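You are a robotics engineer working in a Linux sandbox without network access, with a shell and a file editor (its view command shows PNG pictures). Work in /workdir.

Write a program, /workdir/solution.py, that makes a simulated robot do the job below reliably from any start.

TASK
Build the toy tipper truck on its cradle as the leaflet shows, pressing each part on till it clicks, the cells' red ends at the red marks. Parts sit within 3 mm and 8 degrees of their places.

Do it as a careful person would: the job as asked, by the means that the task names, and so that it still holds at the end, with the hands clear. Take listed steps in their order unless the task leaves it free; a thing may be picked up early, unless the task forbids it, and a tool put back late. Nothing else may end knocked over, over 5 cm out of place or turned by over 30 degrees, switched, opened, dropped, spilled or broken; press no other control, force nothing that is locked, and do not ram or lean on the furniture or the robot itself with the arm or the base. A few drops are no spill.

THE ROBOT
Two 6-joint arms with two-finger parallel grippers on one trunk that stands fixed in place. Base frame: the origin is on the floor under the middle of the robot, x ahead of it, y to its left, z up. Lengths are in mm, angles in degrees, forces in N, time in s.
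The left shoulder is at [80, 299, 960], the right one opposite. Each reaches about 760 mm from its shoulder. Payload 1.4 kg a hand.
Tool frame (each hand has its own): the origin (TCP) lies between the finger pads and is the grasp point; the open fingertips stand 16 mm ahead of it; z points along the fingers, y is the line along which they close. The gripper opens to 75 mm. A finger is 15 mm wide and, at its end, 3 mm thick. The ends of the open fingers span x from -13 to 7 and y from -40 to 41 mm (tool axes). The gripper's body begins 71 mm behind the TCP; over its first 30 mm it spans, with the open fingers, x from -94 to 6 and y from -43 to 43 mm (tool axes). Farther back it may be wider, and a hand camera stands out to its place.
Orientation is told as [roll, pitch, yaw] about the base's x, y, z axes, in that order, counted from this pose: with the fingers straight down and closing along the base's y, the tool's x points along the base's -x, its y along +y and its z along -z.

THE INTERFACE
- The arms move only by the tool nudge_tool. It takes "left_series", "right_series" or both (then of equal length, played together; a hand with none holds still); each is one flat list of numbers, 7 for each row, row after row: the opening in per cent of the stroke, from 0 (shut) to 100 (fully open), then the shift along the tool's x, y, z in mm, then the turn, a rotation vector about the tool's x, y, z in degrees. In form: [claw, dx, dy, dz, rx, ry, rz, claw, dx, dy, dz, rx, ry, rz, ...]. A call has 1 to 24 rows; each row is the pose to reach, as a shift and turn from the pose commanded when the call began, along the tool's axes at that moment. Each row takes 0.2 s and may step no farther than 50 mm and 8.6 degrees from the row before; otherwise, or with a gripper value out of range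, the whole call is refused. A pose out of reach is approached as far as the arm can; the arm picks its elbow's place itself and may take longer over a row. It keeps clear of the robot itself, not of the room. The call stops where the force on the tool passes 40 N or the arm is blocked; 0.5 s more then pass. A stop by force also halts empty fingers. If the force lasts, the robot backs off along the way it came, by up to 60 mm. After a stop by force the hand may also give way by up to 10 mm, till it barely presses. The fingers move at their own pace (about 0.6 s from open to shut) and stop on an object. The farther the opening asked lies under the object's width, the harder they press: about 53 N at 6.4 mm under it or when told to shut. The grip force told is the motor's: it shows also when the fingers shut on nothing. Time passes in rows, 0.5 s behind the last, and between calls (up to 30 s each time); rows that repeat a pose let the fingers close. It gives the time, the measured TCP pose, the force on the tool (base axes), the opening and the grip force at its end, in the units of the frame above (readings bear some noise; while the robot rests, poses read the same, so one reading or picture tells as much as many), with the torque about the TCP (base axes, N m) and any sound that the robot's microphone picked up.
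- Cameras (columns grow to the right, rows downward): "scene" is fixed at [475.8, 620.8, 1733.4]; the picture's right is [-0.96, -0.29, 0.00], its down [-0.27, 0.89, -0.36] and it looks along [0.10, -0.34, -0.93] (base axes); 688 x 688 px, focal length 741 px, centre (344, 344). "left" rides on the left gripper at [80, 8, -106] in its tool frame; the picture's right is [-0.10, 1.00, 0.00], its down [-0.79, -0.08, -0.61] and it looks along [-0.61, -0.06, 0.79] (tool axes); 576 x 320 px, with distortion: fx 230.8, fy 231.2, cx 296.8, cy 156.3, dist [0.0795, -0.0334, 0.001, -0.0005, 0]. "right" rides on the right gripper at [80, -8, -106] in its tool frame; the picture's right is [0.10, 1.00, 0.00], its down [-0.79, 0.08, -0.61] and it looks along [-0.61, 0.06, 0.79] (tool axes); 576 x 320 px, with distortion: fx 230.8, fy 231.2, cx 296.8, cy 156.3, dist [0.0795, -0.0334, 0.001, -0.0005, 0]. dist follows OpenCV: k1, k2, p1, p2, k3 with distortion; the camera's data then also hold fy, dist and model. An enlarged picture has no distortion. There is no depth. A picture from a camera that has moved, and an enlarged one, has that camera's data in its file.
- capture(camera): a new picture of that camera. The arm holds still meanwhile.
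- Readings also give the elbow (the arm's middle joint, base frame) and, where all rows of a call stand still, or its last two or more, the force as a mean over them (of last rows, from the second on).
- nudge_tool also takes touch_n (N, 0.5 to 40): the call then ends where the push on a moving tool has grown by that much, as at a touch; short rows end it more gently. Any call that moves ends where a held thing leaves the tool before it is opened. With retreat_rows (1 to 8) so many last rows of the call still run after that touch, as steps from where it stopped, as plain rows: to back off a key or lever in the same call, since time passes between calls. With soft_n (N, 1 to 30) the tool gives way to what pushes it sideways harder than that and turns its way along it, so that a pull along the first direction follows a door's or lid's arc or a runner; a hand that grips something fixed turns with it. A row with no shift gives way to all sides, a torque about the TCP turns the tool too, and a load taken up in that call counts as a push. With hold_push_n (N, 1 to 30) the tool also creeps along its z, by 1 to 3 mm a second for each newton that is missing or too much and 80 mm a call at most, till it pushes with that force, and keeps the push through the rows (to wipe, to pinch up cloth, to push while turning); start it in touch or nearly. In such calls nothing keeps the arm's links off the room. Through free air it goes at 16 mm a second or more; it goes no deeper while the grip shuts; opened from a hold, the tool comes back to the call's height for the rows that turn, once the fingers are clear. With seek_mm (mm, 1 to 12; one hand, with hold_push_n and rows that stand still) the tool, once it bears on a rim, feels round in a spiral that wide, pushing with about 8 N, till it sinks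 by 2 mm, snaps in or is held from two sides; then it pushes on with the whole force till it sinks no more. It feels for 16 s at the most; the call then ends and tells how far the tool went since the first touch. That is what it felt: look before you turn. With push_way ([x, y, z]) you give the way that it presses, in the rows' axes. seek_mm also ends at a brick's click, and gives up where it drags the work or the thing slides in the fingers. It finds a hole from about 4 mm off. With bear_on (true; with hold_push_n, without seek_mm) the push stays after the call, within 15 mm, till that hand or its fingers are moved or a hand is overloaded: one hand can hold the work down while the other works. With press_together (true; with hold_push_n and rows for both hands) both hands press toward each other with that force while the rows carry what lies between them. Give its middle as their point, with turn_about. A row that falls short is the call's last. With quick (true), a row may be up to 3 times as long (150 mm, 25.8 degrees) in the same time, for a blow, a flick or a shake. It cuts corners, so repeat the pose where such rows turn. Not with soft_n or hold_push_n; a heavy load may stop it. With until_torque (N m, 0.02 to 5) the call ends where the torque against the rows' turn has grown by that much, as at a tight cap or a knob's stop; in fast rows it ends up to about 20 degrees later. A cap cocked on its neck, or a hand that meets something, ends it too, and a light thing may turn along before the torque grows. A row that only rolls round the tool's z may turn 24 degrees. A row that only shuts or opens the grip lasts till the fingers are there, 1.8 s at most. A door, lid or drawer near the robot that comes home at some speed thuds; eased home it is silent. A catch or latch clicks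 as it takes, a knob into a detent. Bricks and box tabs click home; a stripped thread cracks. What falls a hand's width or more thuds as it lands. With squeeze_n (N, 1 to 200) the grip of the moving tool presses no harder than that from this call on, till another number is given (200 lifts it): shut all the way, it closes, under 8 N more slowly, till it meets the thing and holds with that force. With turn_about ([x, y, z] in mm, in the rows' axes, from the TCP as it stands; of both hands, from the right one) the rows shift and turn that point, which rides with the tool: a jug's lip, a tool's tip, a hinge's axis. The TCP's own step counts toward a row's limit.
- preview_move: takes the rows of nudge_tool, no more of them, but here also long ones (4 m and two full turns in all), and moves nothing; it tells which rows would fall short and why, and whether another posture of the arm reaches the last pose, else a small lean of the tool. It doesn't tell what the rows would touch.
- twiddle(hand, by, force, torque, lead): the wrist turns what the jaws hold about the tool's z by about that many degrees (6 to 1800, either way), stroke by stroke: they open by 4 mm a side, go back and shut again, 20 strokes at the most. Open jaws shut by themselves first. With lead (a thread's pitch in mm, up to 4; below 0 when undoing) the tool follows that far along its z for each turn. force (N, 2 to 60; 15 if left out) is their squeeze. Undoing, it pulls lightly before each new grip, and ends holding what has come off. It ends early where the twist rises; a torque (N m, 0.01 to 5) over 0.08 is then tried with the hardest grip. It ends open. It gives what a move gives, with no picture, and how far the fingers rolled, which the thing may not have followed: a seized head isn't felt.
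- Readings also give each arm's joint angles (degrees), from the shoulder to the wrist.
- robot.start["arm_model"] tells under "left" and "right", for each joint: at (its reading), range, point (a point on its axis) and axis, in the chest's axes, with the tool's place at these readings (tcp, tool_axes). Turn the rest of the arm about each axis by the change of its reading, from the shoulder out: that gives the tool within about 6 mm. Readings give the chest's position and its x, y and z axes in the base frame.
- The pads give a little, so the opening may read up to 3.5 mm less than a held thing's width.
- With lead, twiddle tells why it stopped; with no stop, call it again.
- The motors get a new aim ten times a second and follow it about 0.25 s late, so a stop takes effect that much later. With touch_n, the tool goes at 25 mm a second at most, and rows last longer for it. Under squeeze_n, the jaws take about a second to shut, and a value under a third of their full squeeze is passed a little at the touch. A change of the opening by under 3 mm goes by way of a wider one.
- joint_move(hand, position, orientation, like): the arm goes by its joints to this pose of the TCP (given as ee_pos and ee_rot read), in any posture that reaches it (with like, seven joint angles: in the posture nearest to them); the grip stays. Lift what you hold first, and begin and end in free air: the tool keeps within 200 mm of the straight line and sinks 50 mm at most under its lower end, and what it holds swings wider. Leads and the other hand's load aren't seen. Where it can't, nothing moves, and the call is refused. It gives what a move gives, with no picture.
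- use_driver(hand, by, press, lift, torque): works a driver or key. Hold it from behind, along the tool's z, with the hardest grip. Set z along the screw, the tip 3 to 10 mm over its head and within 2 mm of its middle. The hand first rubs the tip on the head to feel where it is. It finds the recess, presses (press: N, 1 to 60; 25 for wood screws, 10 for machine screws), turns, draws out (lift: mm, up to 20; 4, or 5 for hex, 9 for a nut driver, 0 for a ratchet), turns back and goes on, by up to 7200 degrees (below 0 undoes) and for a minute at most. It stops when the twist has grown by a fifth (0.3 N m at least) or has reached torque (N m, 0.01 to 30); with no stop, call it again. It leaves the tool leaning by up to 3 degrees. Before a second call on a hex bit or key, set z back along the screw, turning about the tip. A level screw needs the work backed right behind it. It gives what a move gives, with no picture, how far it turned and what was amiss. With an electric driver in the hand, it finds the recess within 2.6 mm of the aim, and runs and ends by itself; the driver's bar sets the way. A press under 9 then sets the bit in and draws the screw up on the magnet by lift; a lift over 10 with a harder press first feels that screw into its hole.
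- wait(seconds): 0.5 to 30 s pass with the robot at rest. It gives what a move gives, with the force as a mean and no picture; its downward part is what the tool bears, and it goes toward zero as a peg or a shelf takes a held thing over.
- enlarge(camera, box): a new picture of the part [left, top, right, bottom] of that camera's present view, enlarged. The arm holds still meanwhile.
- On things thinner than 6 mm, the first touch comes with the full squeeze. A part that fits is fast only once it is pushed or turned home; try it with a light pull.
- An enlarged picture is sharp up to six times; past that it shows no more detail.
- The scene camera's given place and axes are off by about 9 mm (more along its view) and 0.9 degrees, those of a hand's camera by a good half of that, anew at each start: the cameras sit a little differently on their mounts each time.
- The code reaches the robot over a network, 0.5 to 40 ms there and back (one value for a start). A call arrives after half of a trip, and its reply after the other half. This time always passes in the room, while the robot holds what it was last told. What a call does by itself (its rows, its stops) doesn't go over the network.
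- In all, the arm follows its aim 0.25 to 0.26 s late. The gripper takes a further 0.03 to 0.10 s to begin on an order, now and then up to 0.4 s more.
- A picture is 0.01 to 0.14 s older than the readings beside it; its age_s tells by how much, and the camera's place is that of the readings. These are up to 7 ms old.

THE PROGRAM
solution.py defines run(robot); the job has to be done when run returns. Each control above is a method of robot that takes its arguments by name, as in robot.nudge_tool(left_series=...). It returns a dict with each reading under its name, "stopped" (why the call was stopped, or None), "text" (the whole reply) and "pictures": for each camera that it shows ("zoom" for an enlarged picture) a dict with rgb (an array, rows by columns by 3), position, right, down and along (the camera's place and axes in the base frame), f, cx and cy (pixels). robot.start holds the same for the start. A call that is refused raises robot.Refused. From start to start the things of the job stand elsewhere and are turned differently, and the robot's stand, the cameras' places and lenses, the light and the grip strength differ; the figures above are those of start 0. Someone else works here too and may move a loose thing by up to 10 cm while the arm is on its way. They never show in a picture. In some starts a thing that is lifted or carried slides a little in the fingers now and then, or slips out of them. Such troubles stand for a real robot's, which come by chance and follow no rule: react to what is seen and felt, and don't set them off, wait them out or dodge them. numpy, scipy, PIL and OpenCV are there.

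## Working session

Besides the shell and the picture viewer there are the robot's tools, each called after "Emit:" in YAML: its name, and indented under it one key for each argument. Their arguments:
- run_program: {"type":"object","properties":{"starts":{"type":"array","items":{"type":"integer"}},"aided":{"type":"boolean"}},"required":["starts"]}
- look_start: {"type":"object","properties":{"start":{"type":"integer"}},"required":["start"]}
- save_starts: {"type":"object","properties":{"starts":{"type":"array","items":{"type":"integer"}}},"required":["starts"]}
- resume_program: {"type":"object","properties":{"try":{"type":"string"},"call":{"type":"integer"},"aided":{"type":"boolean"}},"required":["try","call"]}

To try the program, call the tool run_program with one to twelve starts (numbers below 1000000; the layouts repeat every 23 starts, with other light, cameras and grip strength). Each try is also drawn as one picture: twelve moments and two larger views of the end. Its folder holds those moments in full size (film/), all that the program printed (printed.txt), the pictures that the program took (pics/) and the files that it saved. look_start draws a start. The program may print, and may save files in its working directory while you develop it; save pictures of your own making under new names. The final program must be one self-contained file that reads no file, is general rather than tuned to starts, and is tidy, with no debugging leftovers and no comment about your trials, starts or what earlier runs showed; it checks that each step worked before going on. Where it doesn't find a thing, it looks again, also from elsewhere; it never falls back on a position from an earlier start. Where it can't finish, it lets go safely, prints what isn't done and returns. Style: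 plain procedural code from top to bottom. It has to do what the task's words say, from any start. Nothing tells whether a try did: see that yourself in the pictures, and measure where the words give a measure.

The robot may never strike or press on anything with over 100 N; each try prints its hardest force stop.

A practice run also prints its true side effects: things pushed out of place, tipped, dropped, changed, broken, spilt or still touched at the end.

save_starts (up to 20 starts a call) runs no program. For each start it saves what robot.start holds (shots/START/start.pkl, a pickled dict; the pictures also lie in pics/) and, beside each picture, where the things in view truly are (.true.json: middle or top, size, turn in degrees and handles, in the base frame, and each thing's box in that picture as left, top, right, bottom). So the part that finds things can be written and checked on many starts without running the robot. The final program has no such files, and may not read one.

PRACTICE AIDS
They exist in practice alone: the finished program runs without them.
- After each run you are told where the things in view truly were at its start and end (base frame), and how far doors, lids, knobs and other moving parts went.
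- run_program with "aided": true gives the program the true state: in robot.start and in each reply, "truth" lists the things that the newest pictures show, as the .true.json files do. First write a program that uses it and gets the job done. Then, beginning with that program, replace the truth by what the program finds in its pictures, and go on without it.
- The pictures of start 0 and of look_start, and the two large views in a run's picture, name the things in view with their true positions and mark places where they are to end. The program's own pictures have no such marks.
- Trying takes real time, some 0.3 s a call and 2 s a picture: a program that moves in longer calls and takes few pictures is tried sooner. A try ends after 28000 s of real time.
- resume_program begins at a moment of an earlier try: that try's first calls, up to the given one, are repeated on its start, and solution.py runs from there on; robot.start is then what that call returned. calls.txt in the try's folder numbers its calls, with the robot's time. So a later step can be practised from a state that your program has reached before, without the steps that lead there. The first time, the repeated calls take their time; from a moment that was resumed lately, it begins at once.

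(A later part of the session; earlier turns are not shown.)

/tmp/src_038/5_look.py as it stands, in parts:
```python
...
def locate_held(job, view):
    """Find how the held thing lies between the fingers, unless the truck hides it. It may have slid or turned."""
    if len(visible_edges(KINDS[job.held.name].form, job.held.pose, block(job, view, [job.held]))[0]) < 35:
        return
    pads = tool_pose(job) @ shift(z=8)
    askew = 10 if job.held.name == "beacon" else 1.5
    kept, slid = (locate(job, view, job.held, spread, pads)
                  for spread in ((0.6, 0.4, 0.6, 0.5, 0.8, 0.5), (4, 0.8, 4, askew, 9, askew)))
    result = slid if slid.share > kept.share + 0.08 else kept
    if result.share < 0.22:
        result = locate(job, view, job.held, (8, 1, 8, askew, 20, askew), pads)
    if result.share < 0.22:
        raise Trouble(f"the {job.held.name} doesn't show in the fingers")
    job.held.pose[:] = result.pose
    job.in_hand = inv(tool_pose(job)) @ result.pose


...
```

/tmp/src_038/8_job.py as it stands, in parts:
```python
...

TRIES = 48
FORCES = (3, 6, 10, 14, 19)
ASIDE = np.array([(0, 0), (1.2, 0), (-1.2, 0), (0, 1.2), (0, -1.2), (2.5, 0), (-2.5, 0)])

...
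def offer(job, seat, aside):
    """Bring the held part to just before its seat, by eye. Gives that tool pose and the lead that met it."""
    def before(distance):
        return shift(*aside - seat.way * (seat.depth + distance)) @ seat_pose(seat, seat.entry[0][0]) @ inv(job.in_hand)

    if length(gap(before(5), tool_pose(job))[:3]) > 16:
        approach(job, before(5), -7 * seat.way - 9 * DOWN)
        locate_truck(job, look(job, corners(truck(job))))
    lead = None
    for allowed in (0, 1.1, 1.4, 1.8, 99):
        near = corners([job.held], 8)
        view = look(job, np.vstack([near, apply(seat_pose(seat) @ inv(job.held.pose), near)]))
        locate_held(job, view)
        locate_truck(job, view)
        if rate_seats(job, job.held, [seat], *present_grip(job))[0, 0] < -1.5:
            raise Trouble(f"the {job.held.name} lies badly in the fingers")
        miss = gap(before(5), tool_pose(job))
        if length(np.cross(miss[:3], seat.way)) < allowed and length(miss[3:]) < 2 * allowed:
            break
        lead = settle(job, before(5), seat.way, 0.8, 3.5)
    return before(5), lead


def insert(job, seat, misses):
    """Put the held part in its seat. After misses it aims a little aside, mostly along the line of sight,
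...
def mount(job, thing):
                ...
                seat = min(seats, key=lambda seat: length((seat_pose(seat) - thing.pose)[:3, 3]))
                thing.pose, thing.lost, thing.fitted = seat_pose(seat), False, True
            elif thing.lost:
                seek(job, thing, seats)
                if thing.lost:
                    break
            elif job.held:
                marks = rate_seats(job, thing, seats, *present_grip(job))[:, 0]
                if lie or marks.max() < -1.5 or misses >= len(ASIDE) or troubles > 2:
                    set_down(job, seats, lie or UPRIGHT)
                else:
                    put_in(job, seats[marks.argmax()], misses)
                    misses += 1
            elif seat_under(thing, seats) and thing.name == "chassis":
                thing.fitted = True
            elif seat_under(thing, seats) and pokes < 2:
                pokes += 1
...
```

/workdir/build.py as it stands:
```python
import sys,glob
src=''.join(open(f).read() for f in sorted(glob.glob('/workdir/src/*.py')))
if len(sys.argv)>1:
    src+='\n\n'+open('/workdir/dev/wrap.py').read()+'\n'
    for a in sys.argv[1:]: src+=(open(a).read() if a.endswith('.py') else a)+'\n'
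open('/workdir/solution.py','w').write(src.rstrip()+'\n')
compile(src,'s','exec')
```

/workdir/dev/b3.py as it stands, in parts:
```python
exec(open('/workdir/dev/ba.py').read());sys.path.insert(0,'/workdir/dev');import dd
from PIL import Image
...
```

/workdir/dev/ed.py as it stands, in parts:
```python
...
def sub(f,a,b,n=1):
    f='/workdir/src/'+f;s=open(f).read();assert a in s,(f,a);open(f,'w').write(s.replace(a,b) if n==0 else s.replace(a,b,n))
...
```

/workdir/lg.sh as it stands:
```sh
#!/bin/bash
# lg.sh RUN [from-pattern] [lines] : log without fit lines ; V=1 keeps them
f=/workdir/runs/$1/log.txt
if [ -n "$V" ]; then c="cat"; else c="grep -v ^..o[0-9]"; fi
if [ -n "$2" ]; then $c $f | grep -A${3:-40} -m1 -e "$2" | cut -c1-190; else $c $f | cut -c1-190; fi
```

View /workdir/v/a.png

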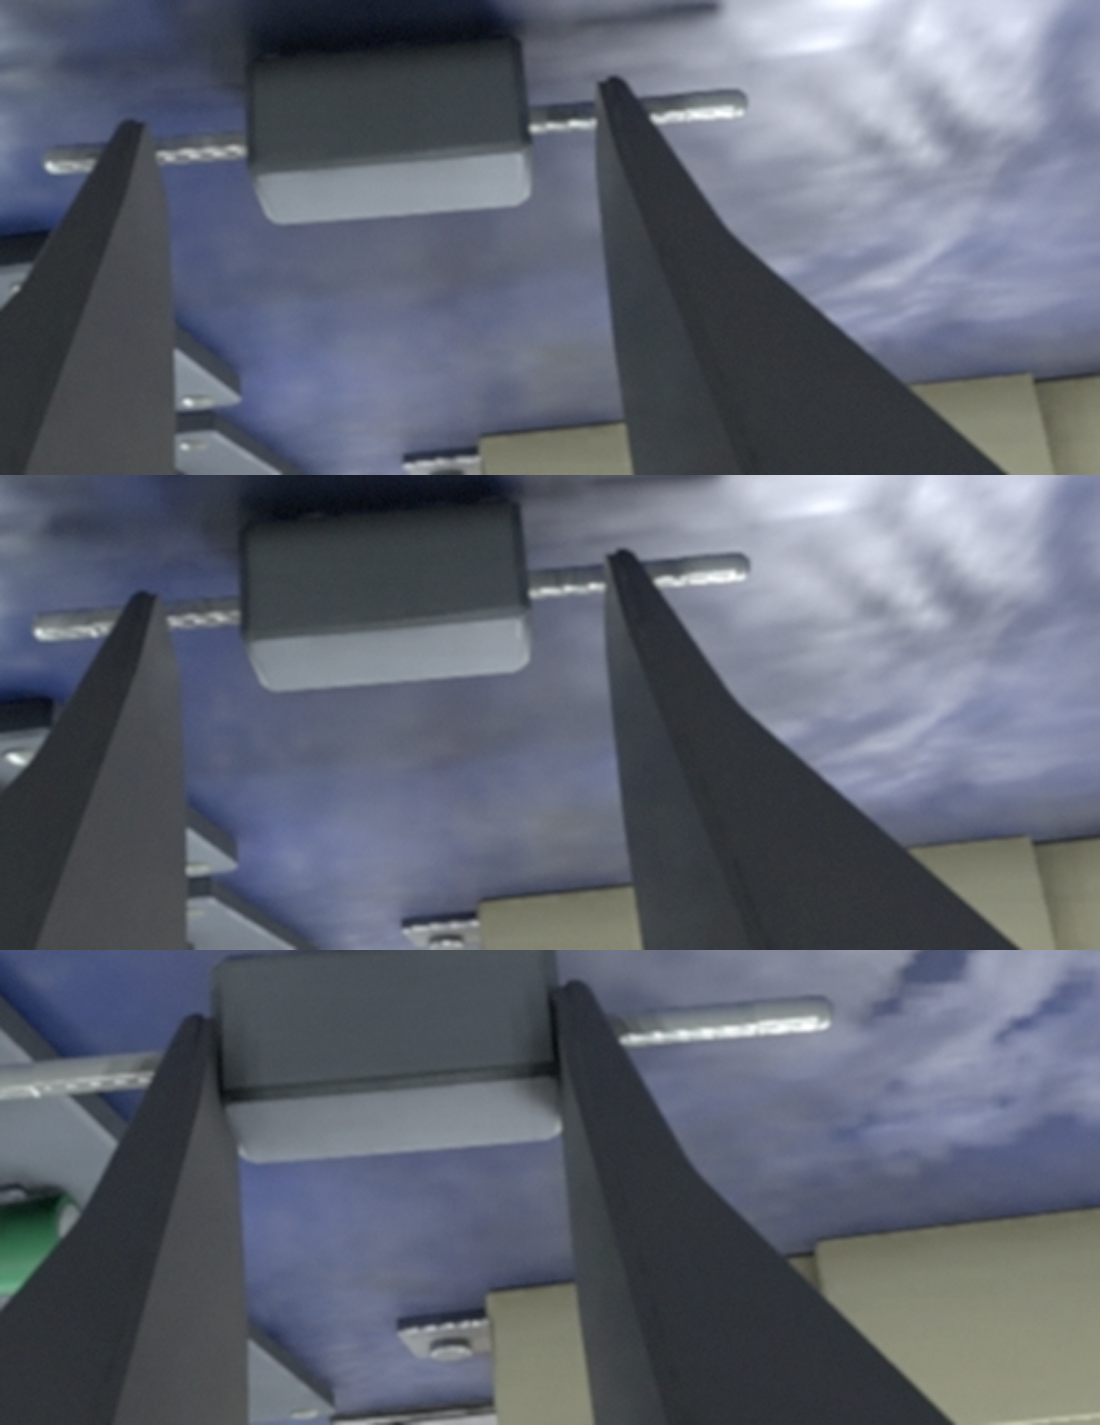

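```bash
cd /workdir; python3 - <<'E'
import sys
sys.path.insert(0,'/workdir/dev')
from ed import *
sub('5_look.py','''    result = slid if slid.share > kept.share + 0.08 else kept
''','''    margin = 0.6 * kept.share if job.held.name == "axle" else 0.08  # its bevels fit in more than one way
    result = slid if slid.share > kept.share + margin else kept
''')
sub('8_job.py','[0, 0] < -1.5:','[0, 0] < BAD_MARK:')
sub('8_job.py','marks.max() < -1.5','marks.max() < BAD_MARK')
sub('8_job.py','TRIES = 48\n','TRIES = 48\nBAD_MARK = -2.5\n')
E
cat > dev/plans.py <<'E'
SEED=1
PLANS={}
E
cat dev/f1.py dev/r.py; cat src/7_survey.py
```

```text
import traceback
START=int(os.path.basename(os.getcwd()).split('_start')[-1]) if '_start' in os.getcwd() else -1
PLAN=PLANS.get(START,{})
DEV.mode=None;DEV.rng=np.random.default_rng(START%1000+7*SEED)
def force_drop(job,where):
    t=job.held
    if t and DEV.mode==where:
        DEV.mode=None;print(f'FORCED DROP {t.name} {where} at',middle_of(new_thing(t.name,tool_pose(job)@job.in_hand)))
        job.robot.nudge_tool(left_series=[min(100,(job.width+9)/.75),0,0,0,0,0,0]*2) if job.width>20 else job.robot.nudge_tool(left_series=[(job.width+9)/.75,0,0,0,0,0,0]*2)
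        jaws(job,0)
_offer=offer
def offer(job,seat,aside):
    DEV.offering=True
    try: r=_offer(job,seat,aside)
    finally: DEV.offering=False
    force_drop(job,'seat');return r
DEV.offering=False
_approach=approach
def approach(job,goal,offset):
    force_drop(job,'lift')
    if job.held and DEV.offering and DEV.mode=='way':
        mid=(reach(job,shift(z=25)@goal)[0]+raised(job,job.joints,50))/2;travel(job,mid);force_drop(job,'way')
    _approach(job,goal,offset)
    if job.held and DEV.offering:
        force_drop(job,'above')
        if DEV.mode=='near':
            travel(job,reach(job,shift(*DEV.rng.uniform((-18,-28,4),(18,6,15)))@tool_pose(job),job.joints)[0]);force_drop(job,'near')
def build_truck(job):
    for name in PLAN.get('parts',PARTS):
        name,_,DEV.mode=name.partition(':')
        if DEV.calls>PLAN.get('cap',900): break
        DEV.cap=DEV.calls+PLAN.get('each',220)
        loose = [thing for thing in job.things if thing.name == name and not thing.fitted and not getattr(thing,'skip',0)]
        t=min(loose, key=lambda thing: np.inf if thing.lost else thing.pose[:2, 3] @ [1, 0.7])
        try: mount(job,t)
        except Exception as e:
            DEV.cap=1e9;print('FAILED',name,repr(e));t.skip=1
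            if not isinstance(e,(Trouble,TimeoutError)): print(' '+traceback.format_exc())
            if not PLAN and isinstance(e,(Trouble,TimeoutError)): raise Trouble('stop')
            job.held=None;job.clicked=False
            with suppress(Trouble): recover(job,[])
            w=[w for w in whats_true(job,t.name) if all(length(middle_of(o)-w[0])>9 for o in others(job,t) if o.name==t.name)]
            if w: t.pose,t.lost=shift(*w[0][0])@turn(z=w[0][1])@turn(x=w[0][2]-90*(name=='wheel'))@shift(*-KINDS[name].middle),False
            if name=='chassis': break
        DEV.cap=1e9
_cg=choose_grip
def choose_grip(job,t,seats):
    try: return _cg(job,t,seats)
    except Trouble:
        checkpoint(job,f'stuck{DEV.calls}');t.stuck=getattr(t,'stuck',0)+1
        if t.stuck>1: raise TimeoutError('stuck')
        raise
_ph=press_home
def press_home(job,s,g,l):
    if DEV.mode=='soft': s=SimpleNamespace(**{**vars(s),'most':3})
    _ph(job,s,g,l)
def run(robot): _run(Proxy(robot))
# ---------------------------------------------------------------- finding the things on the table

TABLE_HEIGHTS = (750, 800, 700, 850, 650)
WORK_AREA = np.mgrid[-380:351:4, -260:81:4, 0:1].reshape(3, -1).T
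WIDE_AREA = np.mgrid[-400:421:3, -290:141:3, 0:1].reshape(3, -1).T
PLAINEST_FIRST = ("cell", "bed", "cab", "cover", "beacon", "axle", "chassis", "wheel", "gearbox")
ASIDE_OF_TABLE = shift(150, 520, 1000) @ turn(z=60) @ turn(y=180)


def new_thing(name, pose=None):
    """A thing of the job. Without a pose it counts as lost till it is found."""
    return SimpleNamespace(name=name, pose=pose, home=pose, lost=pose is None, fitted=False, taken=False,
                           sought=False)


def balance_colours(job, view, camera):
    spots = np.array([spot for _, spot in KINDS["cradle"].spots])
    shown = spots[in_sight(view, spots, [view.hand])]
    if len(shown):
        job.balance[camera] = CRADLE_COLOUR / np.median(view.rgb[cells_of(view, project(view, shown))], 0).clip(60)


def find_cradle(job):
    """Find the cradle with the scene camera and make its frame the one that places are told in."""
    view = make_view(job.robot.capture(camera="scene")["pictures"]["scene"])
    places = np.mgrid[150:900:5, -500:1000:5, 0:1].reshape(3, -1).T
    places = places[length(places[:, :2] - job.arm.points[0, :2]) < 780]
    found = (pose for height in TABLE_HEIGHTS
             for score, pose in detect_upright(view, "cradle", places + [0, 0, height], 1) if score > 1.12)
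    pose, job.scene = next(found, None), view.pose
    if pose is None:
        raise Trouble("the cradle doesn't show")
    if apply(inv(pose), job.arm.points[0])[1] > 0:
        pose = pose @ turn(z=180)
    view = look(job, corners([new_thing("cradle", pose)], 40), "scene")
    sight = apply(inv(pose), view.pose[:3, 3])
    spread = np.diag([3.0, 3, 0, 0, 0, 2])
    spread[:3, 2] = 25 * sight / length(sight)
    job.base = inv(fit([(KINDS["cradle"].form, view)], pose, spread[:, [0, 1, 2, 5]]).pose)
    job.scene = view.pose = job.base @ view.pose
    view.hand = (view.hand[0], tool_pose(job))
    balance_colours(job, view, "scene")
    job.things[0].pose, job.things[0].lost, job.things[0].fitted = np.eye(4), False, True


def best_way_round(view, name, pose, spread):
    """Fit a thing as it is thought to lie and turned round: the best score of edges and colours, and that pose."""
    middle = shift(*KINDS[name].middle)
    angles = dict(cover=(0, 90), cab=(0, 90, 180, 270), wheel=(0,)).get(name, range(0, KINDS[name].period, 180))
    fits = [fit([(KINDS[name].form, view)], pose @ middle @ turn(z=angle) @ inv(middle), spread) for angle in angles]
    score, pose = max(((f.share + colour_share(view, KINDS[name], f.pose), f.pose) for f in fits), key=lambda pair: pair[0])
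    return score, right_way_round(view, pose) if name == "wheel" else pose


def bearing(job, place):
    """The direction from the shoulder to a place."""
    x, y, _ = place - apply(job.base, job.arm.points[0])
    return np.degrees(np.arctan2(y, x))


def facing_out(job, name, pose):
    """A pose, spun to suit the arm if it is that of a round thing whose axis stands upright."""
    if not on_end(name, pose):
        return pose
    x, y, _ = pose[:3, HANDLES[name][0][0]]
    return pose @ spun(name, (bearing(job, pose[:3, 3]) + 90 - np.degrees(np.arctan2(y, x))) * pose[2, AXES[name]].round())


def note_pose(job, thing, pose):
    """Take a thing as found. Where it is found first is its home."""
    thing.pose, thing.lost = facing_out(job, thing.name, pose), False
    if thing.home is None:
        thing.home = thing.pose.copy()


def spot(job, view, camera, thing):
    """Look for a lost thing in a view of the table, and make sure of it in a closer one."""
    places = WORK_AREA + [0, 0, KINDS[thing.name].rest]
    for other in (other for other in others(job) if other.name != "holder"):
        local, size = apply(inv(other.pose), places), KINDS[other.name]
        places = places[((local < size.low - 6) | (local > size.high + 6))[:, :2].any(1)]
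    best, found = 1.0, None
    for _, pose in detect_upright(block(job, view, []), thing.name, places, 3):
        close = look(job, corners([new_thing(thing.name, pose)], 20), camera)
        score, pose = best_way_round(close, thing.name, pose, (2, 2, 0, 0, 0, 3 * (KINDS[thing.name].period > 1)))
        best, found = (score, pose) if score > best else (best, found)
        if best > 1.2:
            break
    if found is not None:
        note_pose(job, thing, found)


def spot_lost(job, camera="scene"):
    view = look(job, WORK_AREA, camera)
    for thing in sorted((t for t in job.things if t.lost), key=lambda t: PLAINEST_FIRST.index(t.name)):
        spot(job, view, camera, thing)


def step_aside(job):
    travel(job, solve(job.arm, ASIDE_OF_TABLE, job.joints)[0])


def survey(job):
    """Find the lost things: with the scene camera, and failing that with the hand's, from several places."""
    step_aside(job)
    spot_lost(job)
    for anchor, azimuth, tilt in (((30, -190, 130), 110, 5), ((-110, -130, 130), 150, 25), ((200, -130, 130), 90, 0)):
        if any(thing.lost for thing in job.things):
            hover(job, hand_pose(anchor, azimuth, tilt))
            spot_lost(job, "left")


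def note_table(job, thing):
    """Keep a picture of the table with a thing blotted out, to tell later where that thing has got to."""
    step_aside(job)
    view = look(job, WIDE_AREA, "scene")
    job.before = view.rgb.astype(np.float32)
    if not thing.lost:
        cv2.fillConvexPoly(job.before, cv2.convexHull(project(view, corners([thing])).astype(np.int32)), (-99,) * 3)


def changes(job, view):
    """Masks of the largest patches in which a view differs from the picture that was kept."""
    gain = np.median((view.rgb + 1.0) / (job.before.clip(0) + 1))
    difference = abs(cv2.GaussianBlur(view.rgb - gain * job.before, (0, 0), 1)).max(2)
    mask = cv2.morphologyEx(np.uint8(difference > 9 + 3 * np.median(difference)), cv2.MORPH_OPEN, np.ones((3, 3)))
    count, labels = cv2.connectedComponents(cv2.dilate(mask, np.ones((13, 13))))
    patches = [mask * (labels == label) for label in range(1, count)]
    return sorted((patch for patch in patches if patch.sum() > 30), key=lambda patch: -int(patch.sum()))[:4]


def look_at_change(job, view, patch):
    """A close view of a patch of change, with no edges but those in it."""
    pixels = np.argwhere(patch)[:, ::-1]
    rays = np.c_[(np.vstack([pixels.min(0) - 10, pixels.max(0) + 10]) - view.centre) / view.f, np.ones(2)]
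    close = look(job, apply(view.pose, 1000 * rays), "scene")
    scale = close.f / view.f
    mask = cv2.warpAffine(patch, np.c_[scale * np.eye(2), close.centre - scale * (view.centre - 0.5)], close.size)
    close.maps["change"] = mask > 0
    inside = cv2.dilate(mask, np.ones((int(6 * scale),) * 2))[cells_of(close, close.places)] > 0
    set_edges(close, close.places[inside], close.angles[inside], close.strengths[inside])
    return close


def relief(job):
    """A function that tells how high the known things reach at places on the table."""
    def cells(points):
        return tuple(np.moveaxis(points[..., :2] / 2 + 350, -1, 0).astype(int).clip(0, 699))

    tops = np.zeros((700, 700))
    for other in others(job):
        points = apply(other.pose, skin(KINDS[other.name].form.solids, 1.5))
        np.maximum.at(tops, cells(points), points[:, 2])
    return lambda points: tops[cells(points)]


def come_to_rest(ground, body, places):
    """Places for the middle of a body of points, each brought to the height at which it rests on the ground."""
    return np.c_[places[:, :2], (ground(places[:, None] + 0.85 * body) - body[:, 2]).max(1)]


def fallen_poses(view, name, ground):
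    """Turns that a fallen thing may have, each with the places near a change where it would rest on the ground."""
    floor = WIDE_AREA + ground(WIDE_AREA)[:, None] * [0, 0, 1]
    area = WIDE_AREA[np.any([shows(view, "change", floor + [0, 0, height]) for height in (7, 16, 28, 44)], 0)]
    leaning = dict(cell=[(0, y) for y in range(-24, 25, 12)], wheel=[(x, 0) for x in range(0, 91, 15)])
    points = np.random.default_rng(0).permutation(KINDS[name].skin)[:200]
    for lie in leaning.get(name, [UPRIGHT] + LIES.get(name, [])):
        for angle in range(0, 1 if on_end(name, turn(*lie)) else 360, 12):
            turned = turn(z=angle) @ turn(*lie) @ shift(*-KINDS[name].middle)
            yield turned, come_to_rest(ground, apply(turned, points), area)


def likely_poses(thing, seats, ground):
    """Where a lost thing is apt to be: in a seat, or straight under the place where it was last."""
    poses = [shift(*-2 * seat.way) @ seat_pose(seat) for seat in seats]
    if thing.pose is not None:
        middle = middle_of(thing)
        place = come_to_rest(ground, apply(thing.pose, KINDS[thing.name].skin) - middle, middle[None])[0]
        poses.append(shift(*place - middle) @ thing.pose)
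    return poses


def fit_fallen(job, view, name, pose, ground, spread):
    """The score and the pose of a fit that lets a thing lean. What nearly lies flat on the table is made to,
    and what leans on nothing or lies in the leaflet scores less."""
    sort = KINDS[name]
    axes = np.diag(np.array(freedom(name, 0, 7), float))
    axes[:3, :3] = pose[:3, :3].T * spread
    result = fit([(sort.form, view)], pose, axes[:, axes.any(0)], pose @ shift(*sort.middle))
    score = result.share * result.count / (result.count + 50) + 0.6 * colour_share(view, fallen(name), result.pose)
    thing = new_thing(name, result.pose)
    flat, middle = lying(name, lie_of(thing)), middle_of(thing)
    flat = turn(z=heading(thing.pose @ inv(flat))) @ flat
    floor = ground(middle + 0.7 * apply(flat, sort.skin)).max()
    height = floor + apply(flat, sort.middle)[2]
    score -= 0.3 * (clearance(thing.pose[None], sort.skin, [], 0, [LEAFLET])[0] < -24)
    if floor < 8 and length(gap(thing.pose, flat)[3:]) < 9 and abs(height - middle[2]) < 10:
        sight = view.pose[:3, 3] - middle
        x, y, _ = middle + sight * (height - middle[2]) / sight[2]
        return score + 0.06, shift(x, y, floor) @ flat
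    return score - 0.25 * (clearance(thing.pose[None], sort.skin, others(job), 6, [LEAFLET])[0] > 5), thing.pose


def spot_fallen(job, view, thing, ground, poses):
    """Scored poses, from the best down, for a thing that lies about at one of these in a view of a change."""
    poses = [pose for pose in poses if shows(view, "change", apply(pose, KINDS[thing.name].skin)).mean() > 0.1]
    return sorted((fit_fallen(job, view, thing.name, pose, ground, (3, 3, 1.5)) for pose in poses),
                  key=lambda result: -result[0])


def look_over(job, points):
    """Go to where the hand's camera sees the most of these points, and give its view from there."""
    middle = points.mean(0)
    ways = np.array(list(product((55, 85, 115), (-40, 0, 40), (-30, 0, 30), (-15, 5, 25, 45))))
    tools = np.array([shift(*middle) @ turn(z=bearing(job, middle) + aside) @ hand_pose((ahead, 0, height), 0, tilt)
                      for height, aside, ahead, tilt in ways])
    marks = rate(job, None, tools, np.full(len(tools), STROKE), 0).clip(max=4) - length(ways - [55, 0, 0, 15]) / 300
    view = make_view(job.robot.start["pictures"]["left"])
    for k in np.flatnonzero(marks > 0):
        view.pose, view.hand = tools[k] @ job.eye, (hand_shape(STROKE), tools[k])
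        marks[k] += 3 * len(in_sight(view, points, block(job, view, []).blockers)) / len(points)
    jaws(job, STROKE)
    travel(job, joints_for(job, tools[marks.argmax()]))
    locate_hand(job, look(job, corners(truck(job))))
    view = look(job, np.vstack([points + way for way in 20 * np.vstack([np.eye(3), -np.eye(3)])]))
    view.maps["change"] = np.ones(view.rgb.shape[:2], bool)
    return view


def make_sure(job, close, thing, ground, guesses):
    """The best score and pose for a thing by both cameras, once the scene camera has made its guesses."""
    view = look_over(job, np.vstack([apply(pose, KINDS[thing.name].skin[::5]) for _, pose in guesses[:8]]))
    more = detect(view, fallen(thing.name), fallen_poses(close, thing.name, ground), 8, 0.3)
    results = []
    for score, pose in guesses[:8] + spot_fallen(job, close, thing, ground, more)[:6]:
        second, seen = fit_fallen(job, view, thing.name, pose, ground, (4, 4, 4))
        results.append((score + second, seen, view) if second > 0.6 else (score + 0.6, pose, close))
    score, pose, view = max(results, key=lambda result: result[0])
    return score, right_way_round(view, pose) if thing.name == "wheel" else pose


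def seek(job, thing, seats):
    """Find a thing that fell or was moved: among what has changed on the table, or else anywhere."""
    step_aside(job)
    view, ground, finds = look(job, WIDE_AREA, "scene"), relief(job), []
    for patch in changes(job, view):
        close = look_at_change(job, view, patch)
        if len(close.places) > 30:
            poses = detect(close, fallen(thing.name), fallen_poses(close, thing.name, ground), 10, 0.3)
            guesses = spot_fallen(job, close, thing, ground, poses + likely_poses(thing, seats, ground))
            finds += [(close, guesses)] * bool(guesses and guesses[0][0] > 0.55)
    best, found = 1.3, None
    for close, guesses in sorted(finds, key=lambda find: -find[1][0][0]):
        if best < 1.75:
            score, pose = make_sure(job, close, thing, ground, guesses)
            best, found = (score, pose) if score > best else (best, found)
    if found is None:
        return survey(job)
    note_pose(job, thing, found)
    thing.sought = True


def find_hand(job):
    """Learn how the hand truly stands by looking at the cradle from several sides."""
    job.errors, job.doubt, seen = np.zeros(18), first_doubt(job), 0
    for anchor, azimuth, tilt in (((40, -80, 150), 115, 15), ((40, -30, 100), 75, 40),
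                                  ((0, -10, 110), 110, 25), ((-15, -5, 110), 180, 35)):
        hover(job, hand_pose(anchor, azimuth, tilt))
        view = look(job, corners(truck(job), 10 if seen else 60))
        if locate_hand(job, view):
            if not seen and len(truck(job)) == 1:
                balance_colours(job, view, "left")
            seen += 1
    if seen < 2:
        raise Trouble("the hand's camera doesn't see the cradle")
```

```bash
cd /workdir; python3 build.py dev/x3.py dev/plans.py dev/f1.py dev/r.py; rm -rf /tmp/src_039; cp -r src /tmp/src_039
```

```text
(no output)
```

Emit:
run_program:
  starts: [4,6,7,11]

```text
start 4: the program ran to its end; ended at 657 s after 344 calls; force stops 0; side effects: none; picture: runs/039_start4/film.png
truly, at the start (base frame, mm): truck chassis middle [536.0, 224.0, 765.0], turned -136.0 degrees; drive gearbox middle [508.0, 350.0, 759.0], turned -57.0 degrees; front axle middle [394.0, 270.0, 755.0], turned -53.0 degrees; truck wheel middle [439.0, 73.0, 776.0], turned -135.0 degrees; truck wheel middle [382.0, 17.0, 776.0], turned -135.0 degrees; truck wheel middle [482.0, 30.0, 776.0], turned -135.0 degrees; truck wheel middle [425.0, -26.0, 776.0], turned -135.0 degrees; pen cell middle [365.0, 169.0, 761.0], turned -135.0 degrees; pen cell middle [393.0, 142.0, 761.0], turned -135.0 degrees; battery cover middle [584.0, 433.0, 758.0], turned -148.0 degrees; truck cab middle [638.0, 331.0, 776.0], turned -133.0 degrees; roof beacon middle [687.0, 364.0, 756.0], turned -105.0 degrees; tipper bed middle [751.0, 303.0, 769.0], turned -145.0 degrees
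truly, at the end (base frame, mm): truck chassis middle [598.0, 175.0, 805.0], turned -135.0 degrees; drive gearbox middle [397.0, 267.0, 772.0], turned 69.0 degrees; front axle middle [558.0, 135.0, 798.0], turned 45.0 degrees; truck wheel middle [439.0, 73.0, 776.0], turned -135.0 degrees; truck wheel middle [382.0, 17.0, 776.0], turned -135.0 degrees; truck wheel middle [482.0, 30.0, 776.0], turned -135.0 degrees; truck wheel middle [425.0, -26.0, 776.0], turned -135.0 degrees; pen cell middle [365.0, 169.0, 761.0], turned -135.0 degrees; pen cell middle [393.0, 142.0, 761.0], turned -135.0 degrees; battery cover middle [584.0, 433.0, 758.0], turned -148.0 degrees; truck cab middle [638.0, 331.0, 776.0], turned -133.0 degrees; roof beacon middle [687.0, 364.0, 756.0], turned -105.0 degrees; tipper bed middle [751.0, 303.0, 769.0], turned -145.0 degrees
[138] gearbox: the gearbox left the fingers
[273] gearbox: the gearbox lies badly in the fingers
[294] gearbox: the gearbox isn't where it was
[342] FAILED gearbox TimeoutError('cap')
[342] stop
[345] Not fitted: gearbox, cell, cell, cover, wheel, wheel, wheel, wheel, cab, bed, beacon

start 6: the program ran to its end; ended at 1215 s after 703 calls; force stops 0; side effects: none; picture: runs/039_start6/film.png
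truly, at the start (base frame, mm): truck chassis middle [530.0, 243.0, 765.0], turned -131.0 degrees; drive gearbox middle [512.0, 375.0, 759.0], turned -45.0 degrees; front axle middle [462.0, 280.0, 755.0], turned -53.0 degrees; truck wheel middle [439.0, 73.0, 776.0], turned -135.0 degrees; truck wheel middle [382.0, 17.0, 776.0], turned -135.0 degrees; truck wheel middle [482.0, 30.0, 776.0], turned -135.0 degrees; truck wheel middle [425.0, -26.0, 776.0], turned -135.0 degrees; pen cell middle [365.0, 169.0, 761.0], turned -135.0 degrees; pen cell middle [393.0, 142.0, 761.0], turned -135.0 degrees; battery cover middle [620.0, 428.0, 758.0], turned -134.0 degrees; truck cab middle [684.0, 371.0, 776.0], turned -135.0 degrees; roof beacon middle [745.0, 457.0, 756.0], turned -105.0 degrees; tipper bed middle [786.0, 348.0, 769.0], turned -139.0 degrees
truly, at the end (base frame, mm): truck chassis middle [598.0, 175.0, 805.0], turned -135.0 degrees; drive gearbox middle [636.0, 212.0, 803.0], turned -135.0 degrees; front axle middle [558.0, 134.0, 798.0], turned 44.0 degrees; truck wheel middle [532.0, 161.0, 798.0], turned -136.0 degrees; truck wheel middle [618.0, 247.0, 798.0], turned -135.0 degrees; truck wheel middle [671.0, 194.0, 798.0], turned -135.0 degrees; truck wheel middle [584.0, 108.0, 798.0], turned -136.0 degrees; pen cell middle [585.0, 177.0, 804.0], turned -135.0 degrees; pen cell middle [600.0, 162.0, 804.0], turned 46.0 degrees; battery cover middle [593.0, 169.0, 805.0], turned -135.0 degrees; truck cab middle [554.0, 131.0, 834.0], turned -135.0 degrees; roof beacon middle [557.0, 134.0, 865.0], turned -127.0 degrees; tipper bed middle [622.0, 198.0, 837.0], turned -134.0 degrees
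[703] The truck is built.

start 7: the program ran to its end; ended at 1000 s after 599 calls; force stops 0; side effects: none; picture: runs/039_start7/film.png
truly, at the start (base frame, mm): truck chassis middle [536.0, 240.0, 765.0], turned -124.0 degrees; drive gearbox middle [516.0, 360.0, 759.0], turned -44.0 degrees; front axle middle [391.0, 256.0, 755.0], turned -57.0 degrees; truck wheel middle [439.0, 73.0, 776.0], turned -135.0 degrees; truck wheel middle [382.0, 17.0, 776.0], turned -135.0 degrees; truck wheel middle [482.0, 30.0, 776.0], turned -135.0 degrees; truck wheel middle [425.0, -26.0, 776.0], turned -135.0 degrees; pen cell middle [365.0, 169.0, 761.0], turned -135.0 degrees; pen cell middle [384.0, 133.0, 761.0], turned -135.0 degrees; battery cover middle [602.0, 432.0, 758.0], turned -159.0 degrees; truck cab middle [692.0, 377.0, 776.0], turned -142.0 degrees; roof beacon middle [740.0, 452.0, 756.0], turned -157.0 degrees; tipper bed middle [745.0, 309.0, 769.0], turned -134.0 degrees
truly, at the end (base frame, mm): truck chassis middle [598.0, 175.0, 805.0], turned -135.0 degrees; drive gearbox middle [636.0, 212.0, 803.0], turned -135.0 degrees; front axle middle [558.0, 134.0, 798.0], turned 44.0 degrees; truck wheel middle [532.0, 161.0, 798.0], turned -136.0 degrees; truck wheel middle [618.0, 247.0, 798.0], turned -135.0 degrees; truck wheel middle [671.0, 194.0, 798.0], turned -135.0 degrees; truck wheel middle [584.0, 108.0, 798.0], turned -136.0 degrees; pen cell middle [585.0, 177.0, 805.0], turned -135.0 degrees; pen cell middle [601.0, 162.0, 804.0], turned 46.0 degrees; battery cover middle [593.0, 169.0, 805.0], turned -135.0 degrees; truck cab middle [554.0, 131.0, 834.0], turned -135.0 degrees; roof beacon middle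 [557.0, 134.0, 865.0], turned -180.0 degrees; tipper bed middle [622.0, 198.0, 837.0], turned -135.0 degrees
[599] The truck is built.

start 11: the program ran to its end; ended at 989 s after 559 calls; force stops 0; side effects: none; picture: runs/039_start11/film.png
truly, at the start (base frame, mm): truck chassis middle [559.0, 248.0, 765.0], turned -137.0 degrees; drive gearbox middle [529.0, 358.0, 759.0], turned -68.0 degrees; front axle middle [452.0, 273.0, 755.0], turned -62.0 degrees; truck wheel middle [439.0, 73.0, 776.0], turned -135.0 degrees; truck wheel middle [382.0, 17.0, 776.0], turned -135.0 degrees; truck wheel middle [482.0, 30.0, 776.0], turned -135.0 degrees; truck wheel middle [425.0, -26.0, 776.0], turned -135.0 degrees; pen cell middle [365.0, 169.0, 761.0], turned -135.0 degrees; pen cell middle [393.0, 142.0, 761.0], turned -135.0 degrees; battery cover middle [635.0, 415.0, 758.0], turned -110.0 degrees; truck cab middle [686.0, 348.0, 776.0], turned -127.0 degrees; roof beacon middle [758.0, 440.0, 756.0], turned -139.0 degrees; tipper bed middle [763.0, 314.0, 769.0], turned -132.0 degrees
truly, at the end (base frame, mm): truck chassis middle [599.0, 175.0, 805.0], turned -136.0 degrees; drive gearbox middle [637.0, 212.0, 803.0], turned -136.0 degrees; front axle middle [558.0, 135.0, 798.0], turned 44.0 degrees; truck wheel middle [532.0, 162.0, 798.0], turned -136.0 degrees; truck wheel middle [619.0, 246.0, 798.0], turned -136.0 degrees; truck wheel middle [671.0, 193.0, 798.0], turned -136.0 degrees; truck wheel middle [584.0, 108.0, 798.0], turned -136.0 degrees; pen cell middle [586.0, 177.0, 805.0], turned -137.0 degrees; pen cell middle [601.0, 162.0, 804.0], turned 45.0 degrees; battery cover middle [593.0, 169.0, 805.0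], turned 44.0 degrees; truck cab middle [692.0, 344.0, 776.0], turned -129.0 degrees; roof beacon middle [758.0, 440.0, 756.0], turned -139.0 degrees; tipper bed middle [763.0, 314.0, 769.0], turned -132.0 degrees
[306] cover: the cover isn't where it was
[550] cab: the hand can't reach there
[553] cab: the hand can't get at the cab
[556] FAILED cab TimeoutError('stuck')
[556] stop
[559] Not fitted: cab, bed, beacon
```

```bash
cd /workdir; ./lg.sh 039_start4 "CK axle" 140 | grep -v '^ press\[' | cut -c1-230
```

```text
== CK axle1 call 121 clock 227.4 real 358
 choose_grip[125] gearbox at [ -57.6 -189.4   11.6] h 79 up [0. 0. 1.]: N [-6.   0.  12.5] az -0 tilt 20 lie (0, 0) 
 grasp[135] True width 24.9 in hand [ 0.1  0.  -0.2  0.   0.3  0. ] q [ -9.5  50.9  78.6  48.4  71.4 -67.1] 20s
  [138] stopped in row 10 (left hand): the held thing left the tool; the commanded pose is now the measured one
gearbox: the gearbox left the fingers
 changes [3566]
 spot_fallen[146] ['1.02 [ -27. -209.   12.] [-0.  0. -1.]', '0.96 [ -29. -223.   24.] [1. 0. 0.]']
 look_over N [ -19.4 -224.1   65.7] az 145 tilt 24
 spot_fallen[151] ['1.02 [ -27. -209.   12.] [-0.  0. -1.]', '0.92 [ -27. -209.   12.] [0. 0. 1.]']
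 make_sure[151] 1.90 [ -29. -209.   12.] up [-0.  0. -1.] 39s
  SEEK[151] gearbox lost False at [ -29.2 -208.7   11.6] up [-0.  0. -1.] h 82 65s TRUE []
== CK seek151 call 151 clock 290.7 real 469
 choose_grip[151] gearbox at [ -29.2 -208.7   11.6] h 82 up [-0.  0. -1.]: W N [ -31.7 -227.5   12.7] az 82 tilt 48 lie (0, 180) 
 grasp[163] True width 24.9 in hand [-2.  -0.  -0.5 -0.  -0.3 -0. ] q [-20.6  40.5 107.8  20.7  44.6 -67.4] 31s
 go_in[174] off [ 1.1 -0.4 -0.8] 
 set_down[178] (0, 180) tool N [  94.6 -205.1   51.4] az -156 tilt 48 37s
 choose_grip[178] gearbox at [  77.  -213.8   11.6] h -156 up [-0.  0. -1.]: W N [  90.6 -207.8   22. ] az -156 tilt -39 lie (0, -90) 
 grasp[190] True width 25.1 in hand [0.4 0.  0.8 0.  0.1 0. ] q [-13.7  60.2  79.2  72.   59.5  45.8] 24s
 go_in[200] off [-0.8 -0.9  0.2] 
 set_down[204] (0, -90) tool N [  82.9 -209.6   50.2] az -156 tilt 51 34s
 choose_grip[204] gearbox at [  77.  -213.8   24. ] h 24 up [1. 0. 0.]: W N [  76.9 -213.9   18.7] az -156 tilt -36 lie (0, 0) 
 grasp[214] True width 24.5 in hand [ 0.1 -0.  -1.  -0.  -1.3  0. ] q [-15.7  59.3  79.7  70.   61.8  48. ] 21s
 go_in[225] off [ 1.9 -0.3 -1.4] 
 set_down[229] (0, 0) tool N [  67.9 -212.1   55.3] az 180 tilt 56 42s
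 choose_grip[229] gearbox at [  77.  -213.8   11.6] h 0 up [0. 0. 1.]: N [ 3.  -0.  12.5] az 180 tilt 52 lie None 
 grasp[240] True width 24.9 in hand [-2.9  0.  -0.6  0.   0.5 -0. ] q [ 20.6  28.3 138.7  -9.5 136.9  52.2] 24s
 go_in[249] off [-2.9  1.8  4. ] 
 set_down[253] (0, 0) tool N [  63.6 -210.4   51.9] az -179 tilt 49 33s
 choose_grip[253] gearbox at [  77.  -213.8   11.6] h 0 up [0. 0. 1.]: N [ 3.  -0.  12.5] az 180 tilt 52 lie None 
 grasp[266] True width 24.7 in hand [ 0.4  0.  -1.8  0.   0.9 -0. ] q [ 19.1  29.2 135.8  -8.  136.7  51.4] 29s
gearbox: the gearbox lies badly in the fingers
 go_in[286] off [-10.8   5.   13.6] 
 set_down[290] (0, 0) tool N [  53.4 -208.4   57.9] az -178 tilt 40 49s
 choose_grip[290] gearbox at [  77.  -213.8   11.6] h 0 up [0. 0. 1.]: N [ 3.  -0.  12.5] az 180 tilt 52 lie None 
gearbox: the gearbox isn't where it was
 changes [2999, 1955, 201, 63]
 spot_fallen[302] ['0.42 [ -90. -182.   12.] [-0.  0. -1.]', '0.41 [ -86. -198.   24.] [1. 0. 0.]']
 spot_fallen[303] ['0.98 [  42. -211.   24.] [1. 0. 0.]', '0.95 [  55. -211.   12.] [-0.  0. -1.]']
 spot_fallen[304] ['0.36 [-78. -27.  82.] [ 1.  0. -0.]', '0.35 [-88. -22.  69.] [-0.  0.  1.]']
 spot_fallen[305] ['0.11 [ 47. -22.  85.] [ 1.  -0.1 -0.1]']
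 look_over N [  40.1 -205.    67.3] az 136 tilt 6
 spot_fallen[311] ['0.96 [  55. -211.   12.] [-0.  0. -1.]', '0.91 [  56. -210.   12.] [0. 0. 1.]']
 make_sure[311] 1.71 [  55. -209.   12.] up [-0.  0. -1.] 36s
  SEEK[311] gearbox lost False at [  54.6 -209.2   11.6] up [-0.  0. -1.] h 3 99s TRUE []
== CK seek311 call 311 clock 585.3 real 963
 choose_grip[311] gearbox at [  54.6 -209.2   11.6] h 3 up [-0.  0. -1.]: W N [  49.2 -209.5   12. ] az -177 tilt 54 lie (0, -90) 
 grasp[321] True width 24.6 in hand [-0.1  0.   1.2  0.  -0.2  0. ] q [ 17.6  31.2 133.4  -9.6 137.3  50. ] 27s
 go_in[331] off [ 1.1 -0.4 -2.1] 
 set_down[335] (0, -90) tool N [  74.9 -214.6   57.2] az -156 tilt -36 35s
 choose_grip[335] gearbox at [  77.  -213.8   24. ] h -156 up [1. 0. 0.]: W N [  83.2 -211.1    6.3] az -156 tilt 51 lie (0, 0) 
== CK gearbox0 call 342 clock 648.2 real 1046
FAILED gearbox TimeoutError('cap')
stop
Not fitted: gearbox, cell, cell, cover, wheel, wheel, wheel, wheel, cab, bed, beacon
```

```bash
cd /workdir; V=1 ./lg.sh 039_start11 "CK wheel4" 60 | cut -c1-230; grep "== CK" runs/039_start{6,7,11}/log.txt | cut -d: -f2 | awk '{printf "%s %s %s | ",$3,$5,$9} END{print ""}'
```

```text
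== CK wheel4 call 540 clock 955.3 real 1620
 choose_grip[545] cab at [-181.5  -61.3   27.9] h 8 up [0. 0. 1.]: N [ 4. -0. 30.] az 180 tilt 42 lie (0, 0) 
  o242 locate share 0.65 n 378 d [-4.7  7.1  1.5  0.3  0.4 -0.5] 0.6s
cab: the hand can't reach there
== CK stuck553 call 553 clock 977.5 real 1640
cab: the hand can't get at the cab
== CK stuck556 call 556 clock 981.3 real 1644
== CK cab0 call 556 clock 981.3 real 1644
FAILED cab TimeoutError('stuck')
stop
Not fitted: cab, bed, beacon
ready 39 164 | chassis1 75 242 | axle1 120 359 | gearbox1 177 511 | cell1 216 621 | cell2 276 802 | cover1 329 961 | wheel1 419 1278 | wheel2 457 1376 | wheel3 494 1481 | wheel4 537 1600 | cab1 569 1671 | bed1 636 1857 | beacon1 700 1999 | ready 40 172 | chassis1 82 267 | axle1 131 375 | gearbox1 190 526 | cell1 225 618 | cell2 284 794 | cover1 315 892 | wheel1 345 982 | wheel2 384 1099 | wheel3 416 1205 | wheel4 452 1290 | cab1 484 1375 | bed1 554 1567 | beacon1 596 1652 | ready 44 180 | chassis1 88 288 | axle1 134 421 | gearbox1 191 562 | cell1 227 675 | cell2 289 874 | seek319 319 984 | cover1 375 1163 | wheel1 409 1260 | wheel2 462 1412 | wheel3 497 1509 | wheel4 540 1620 | stuck553 553 1640 | stuck556 556 1644 | cab0 556 1644 | 
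```

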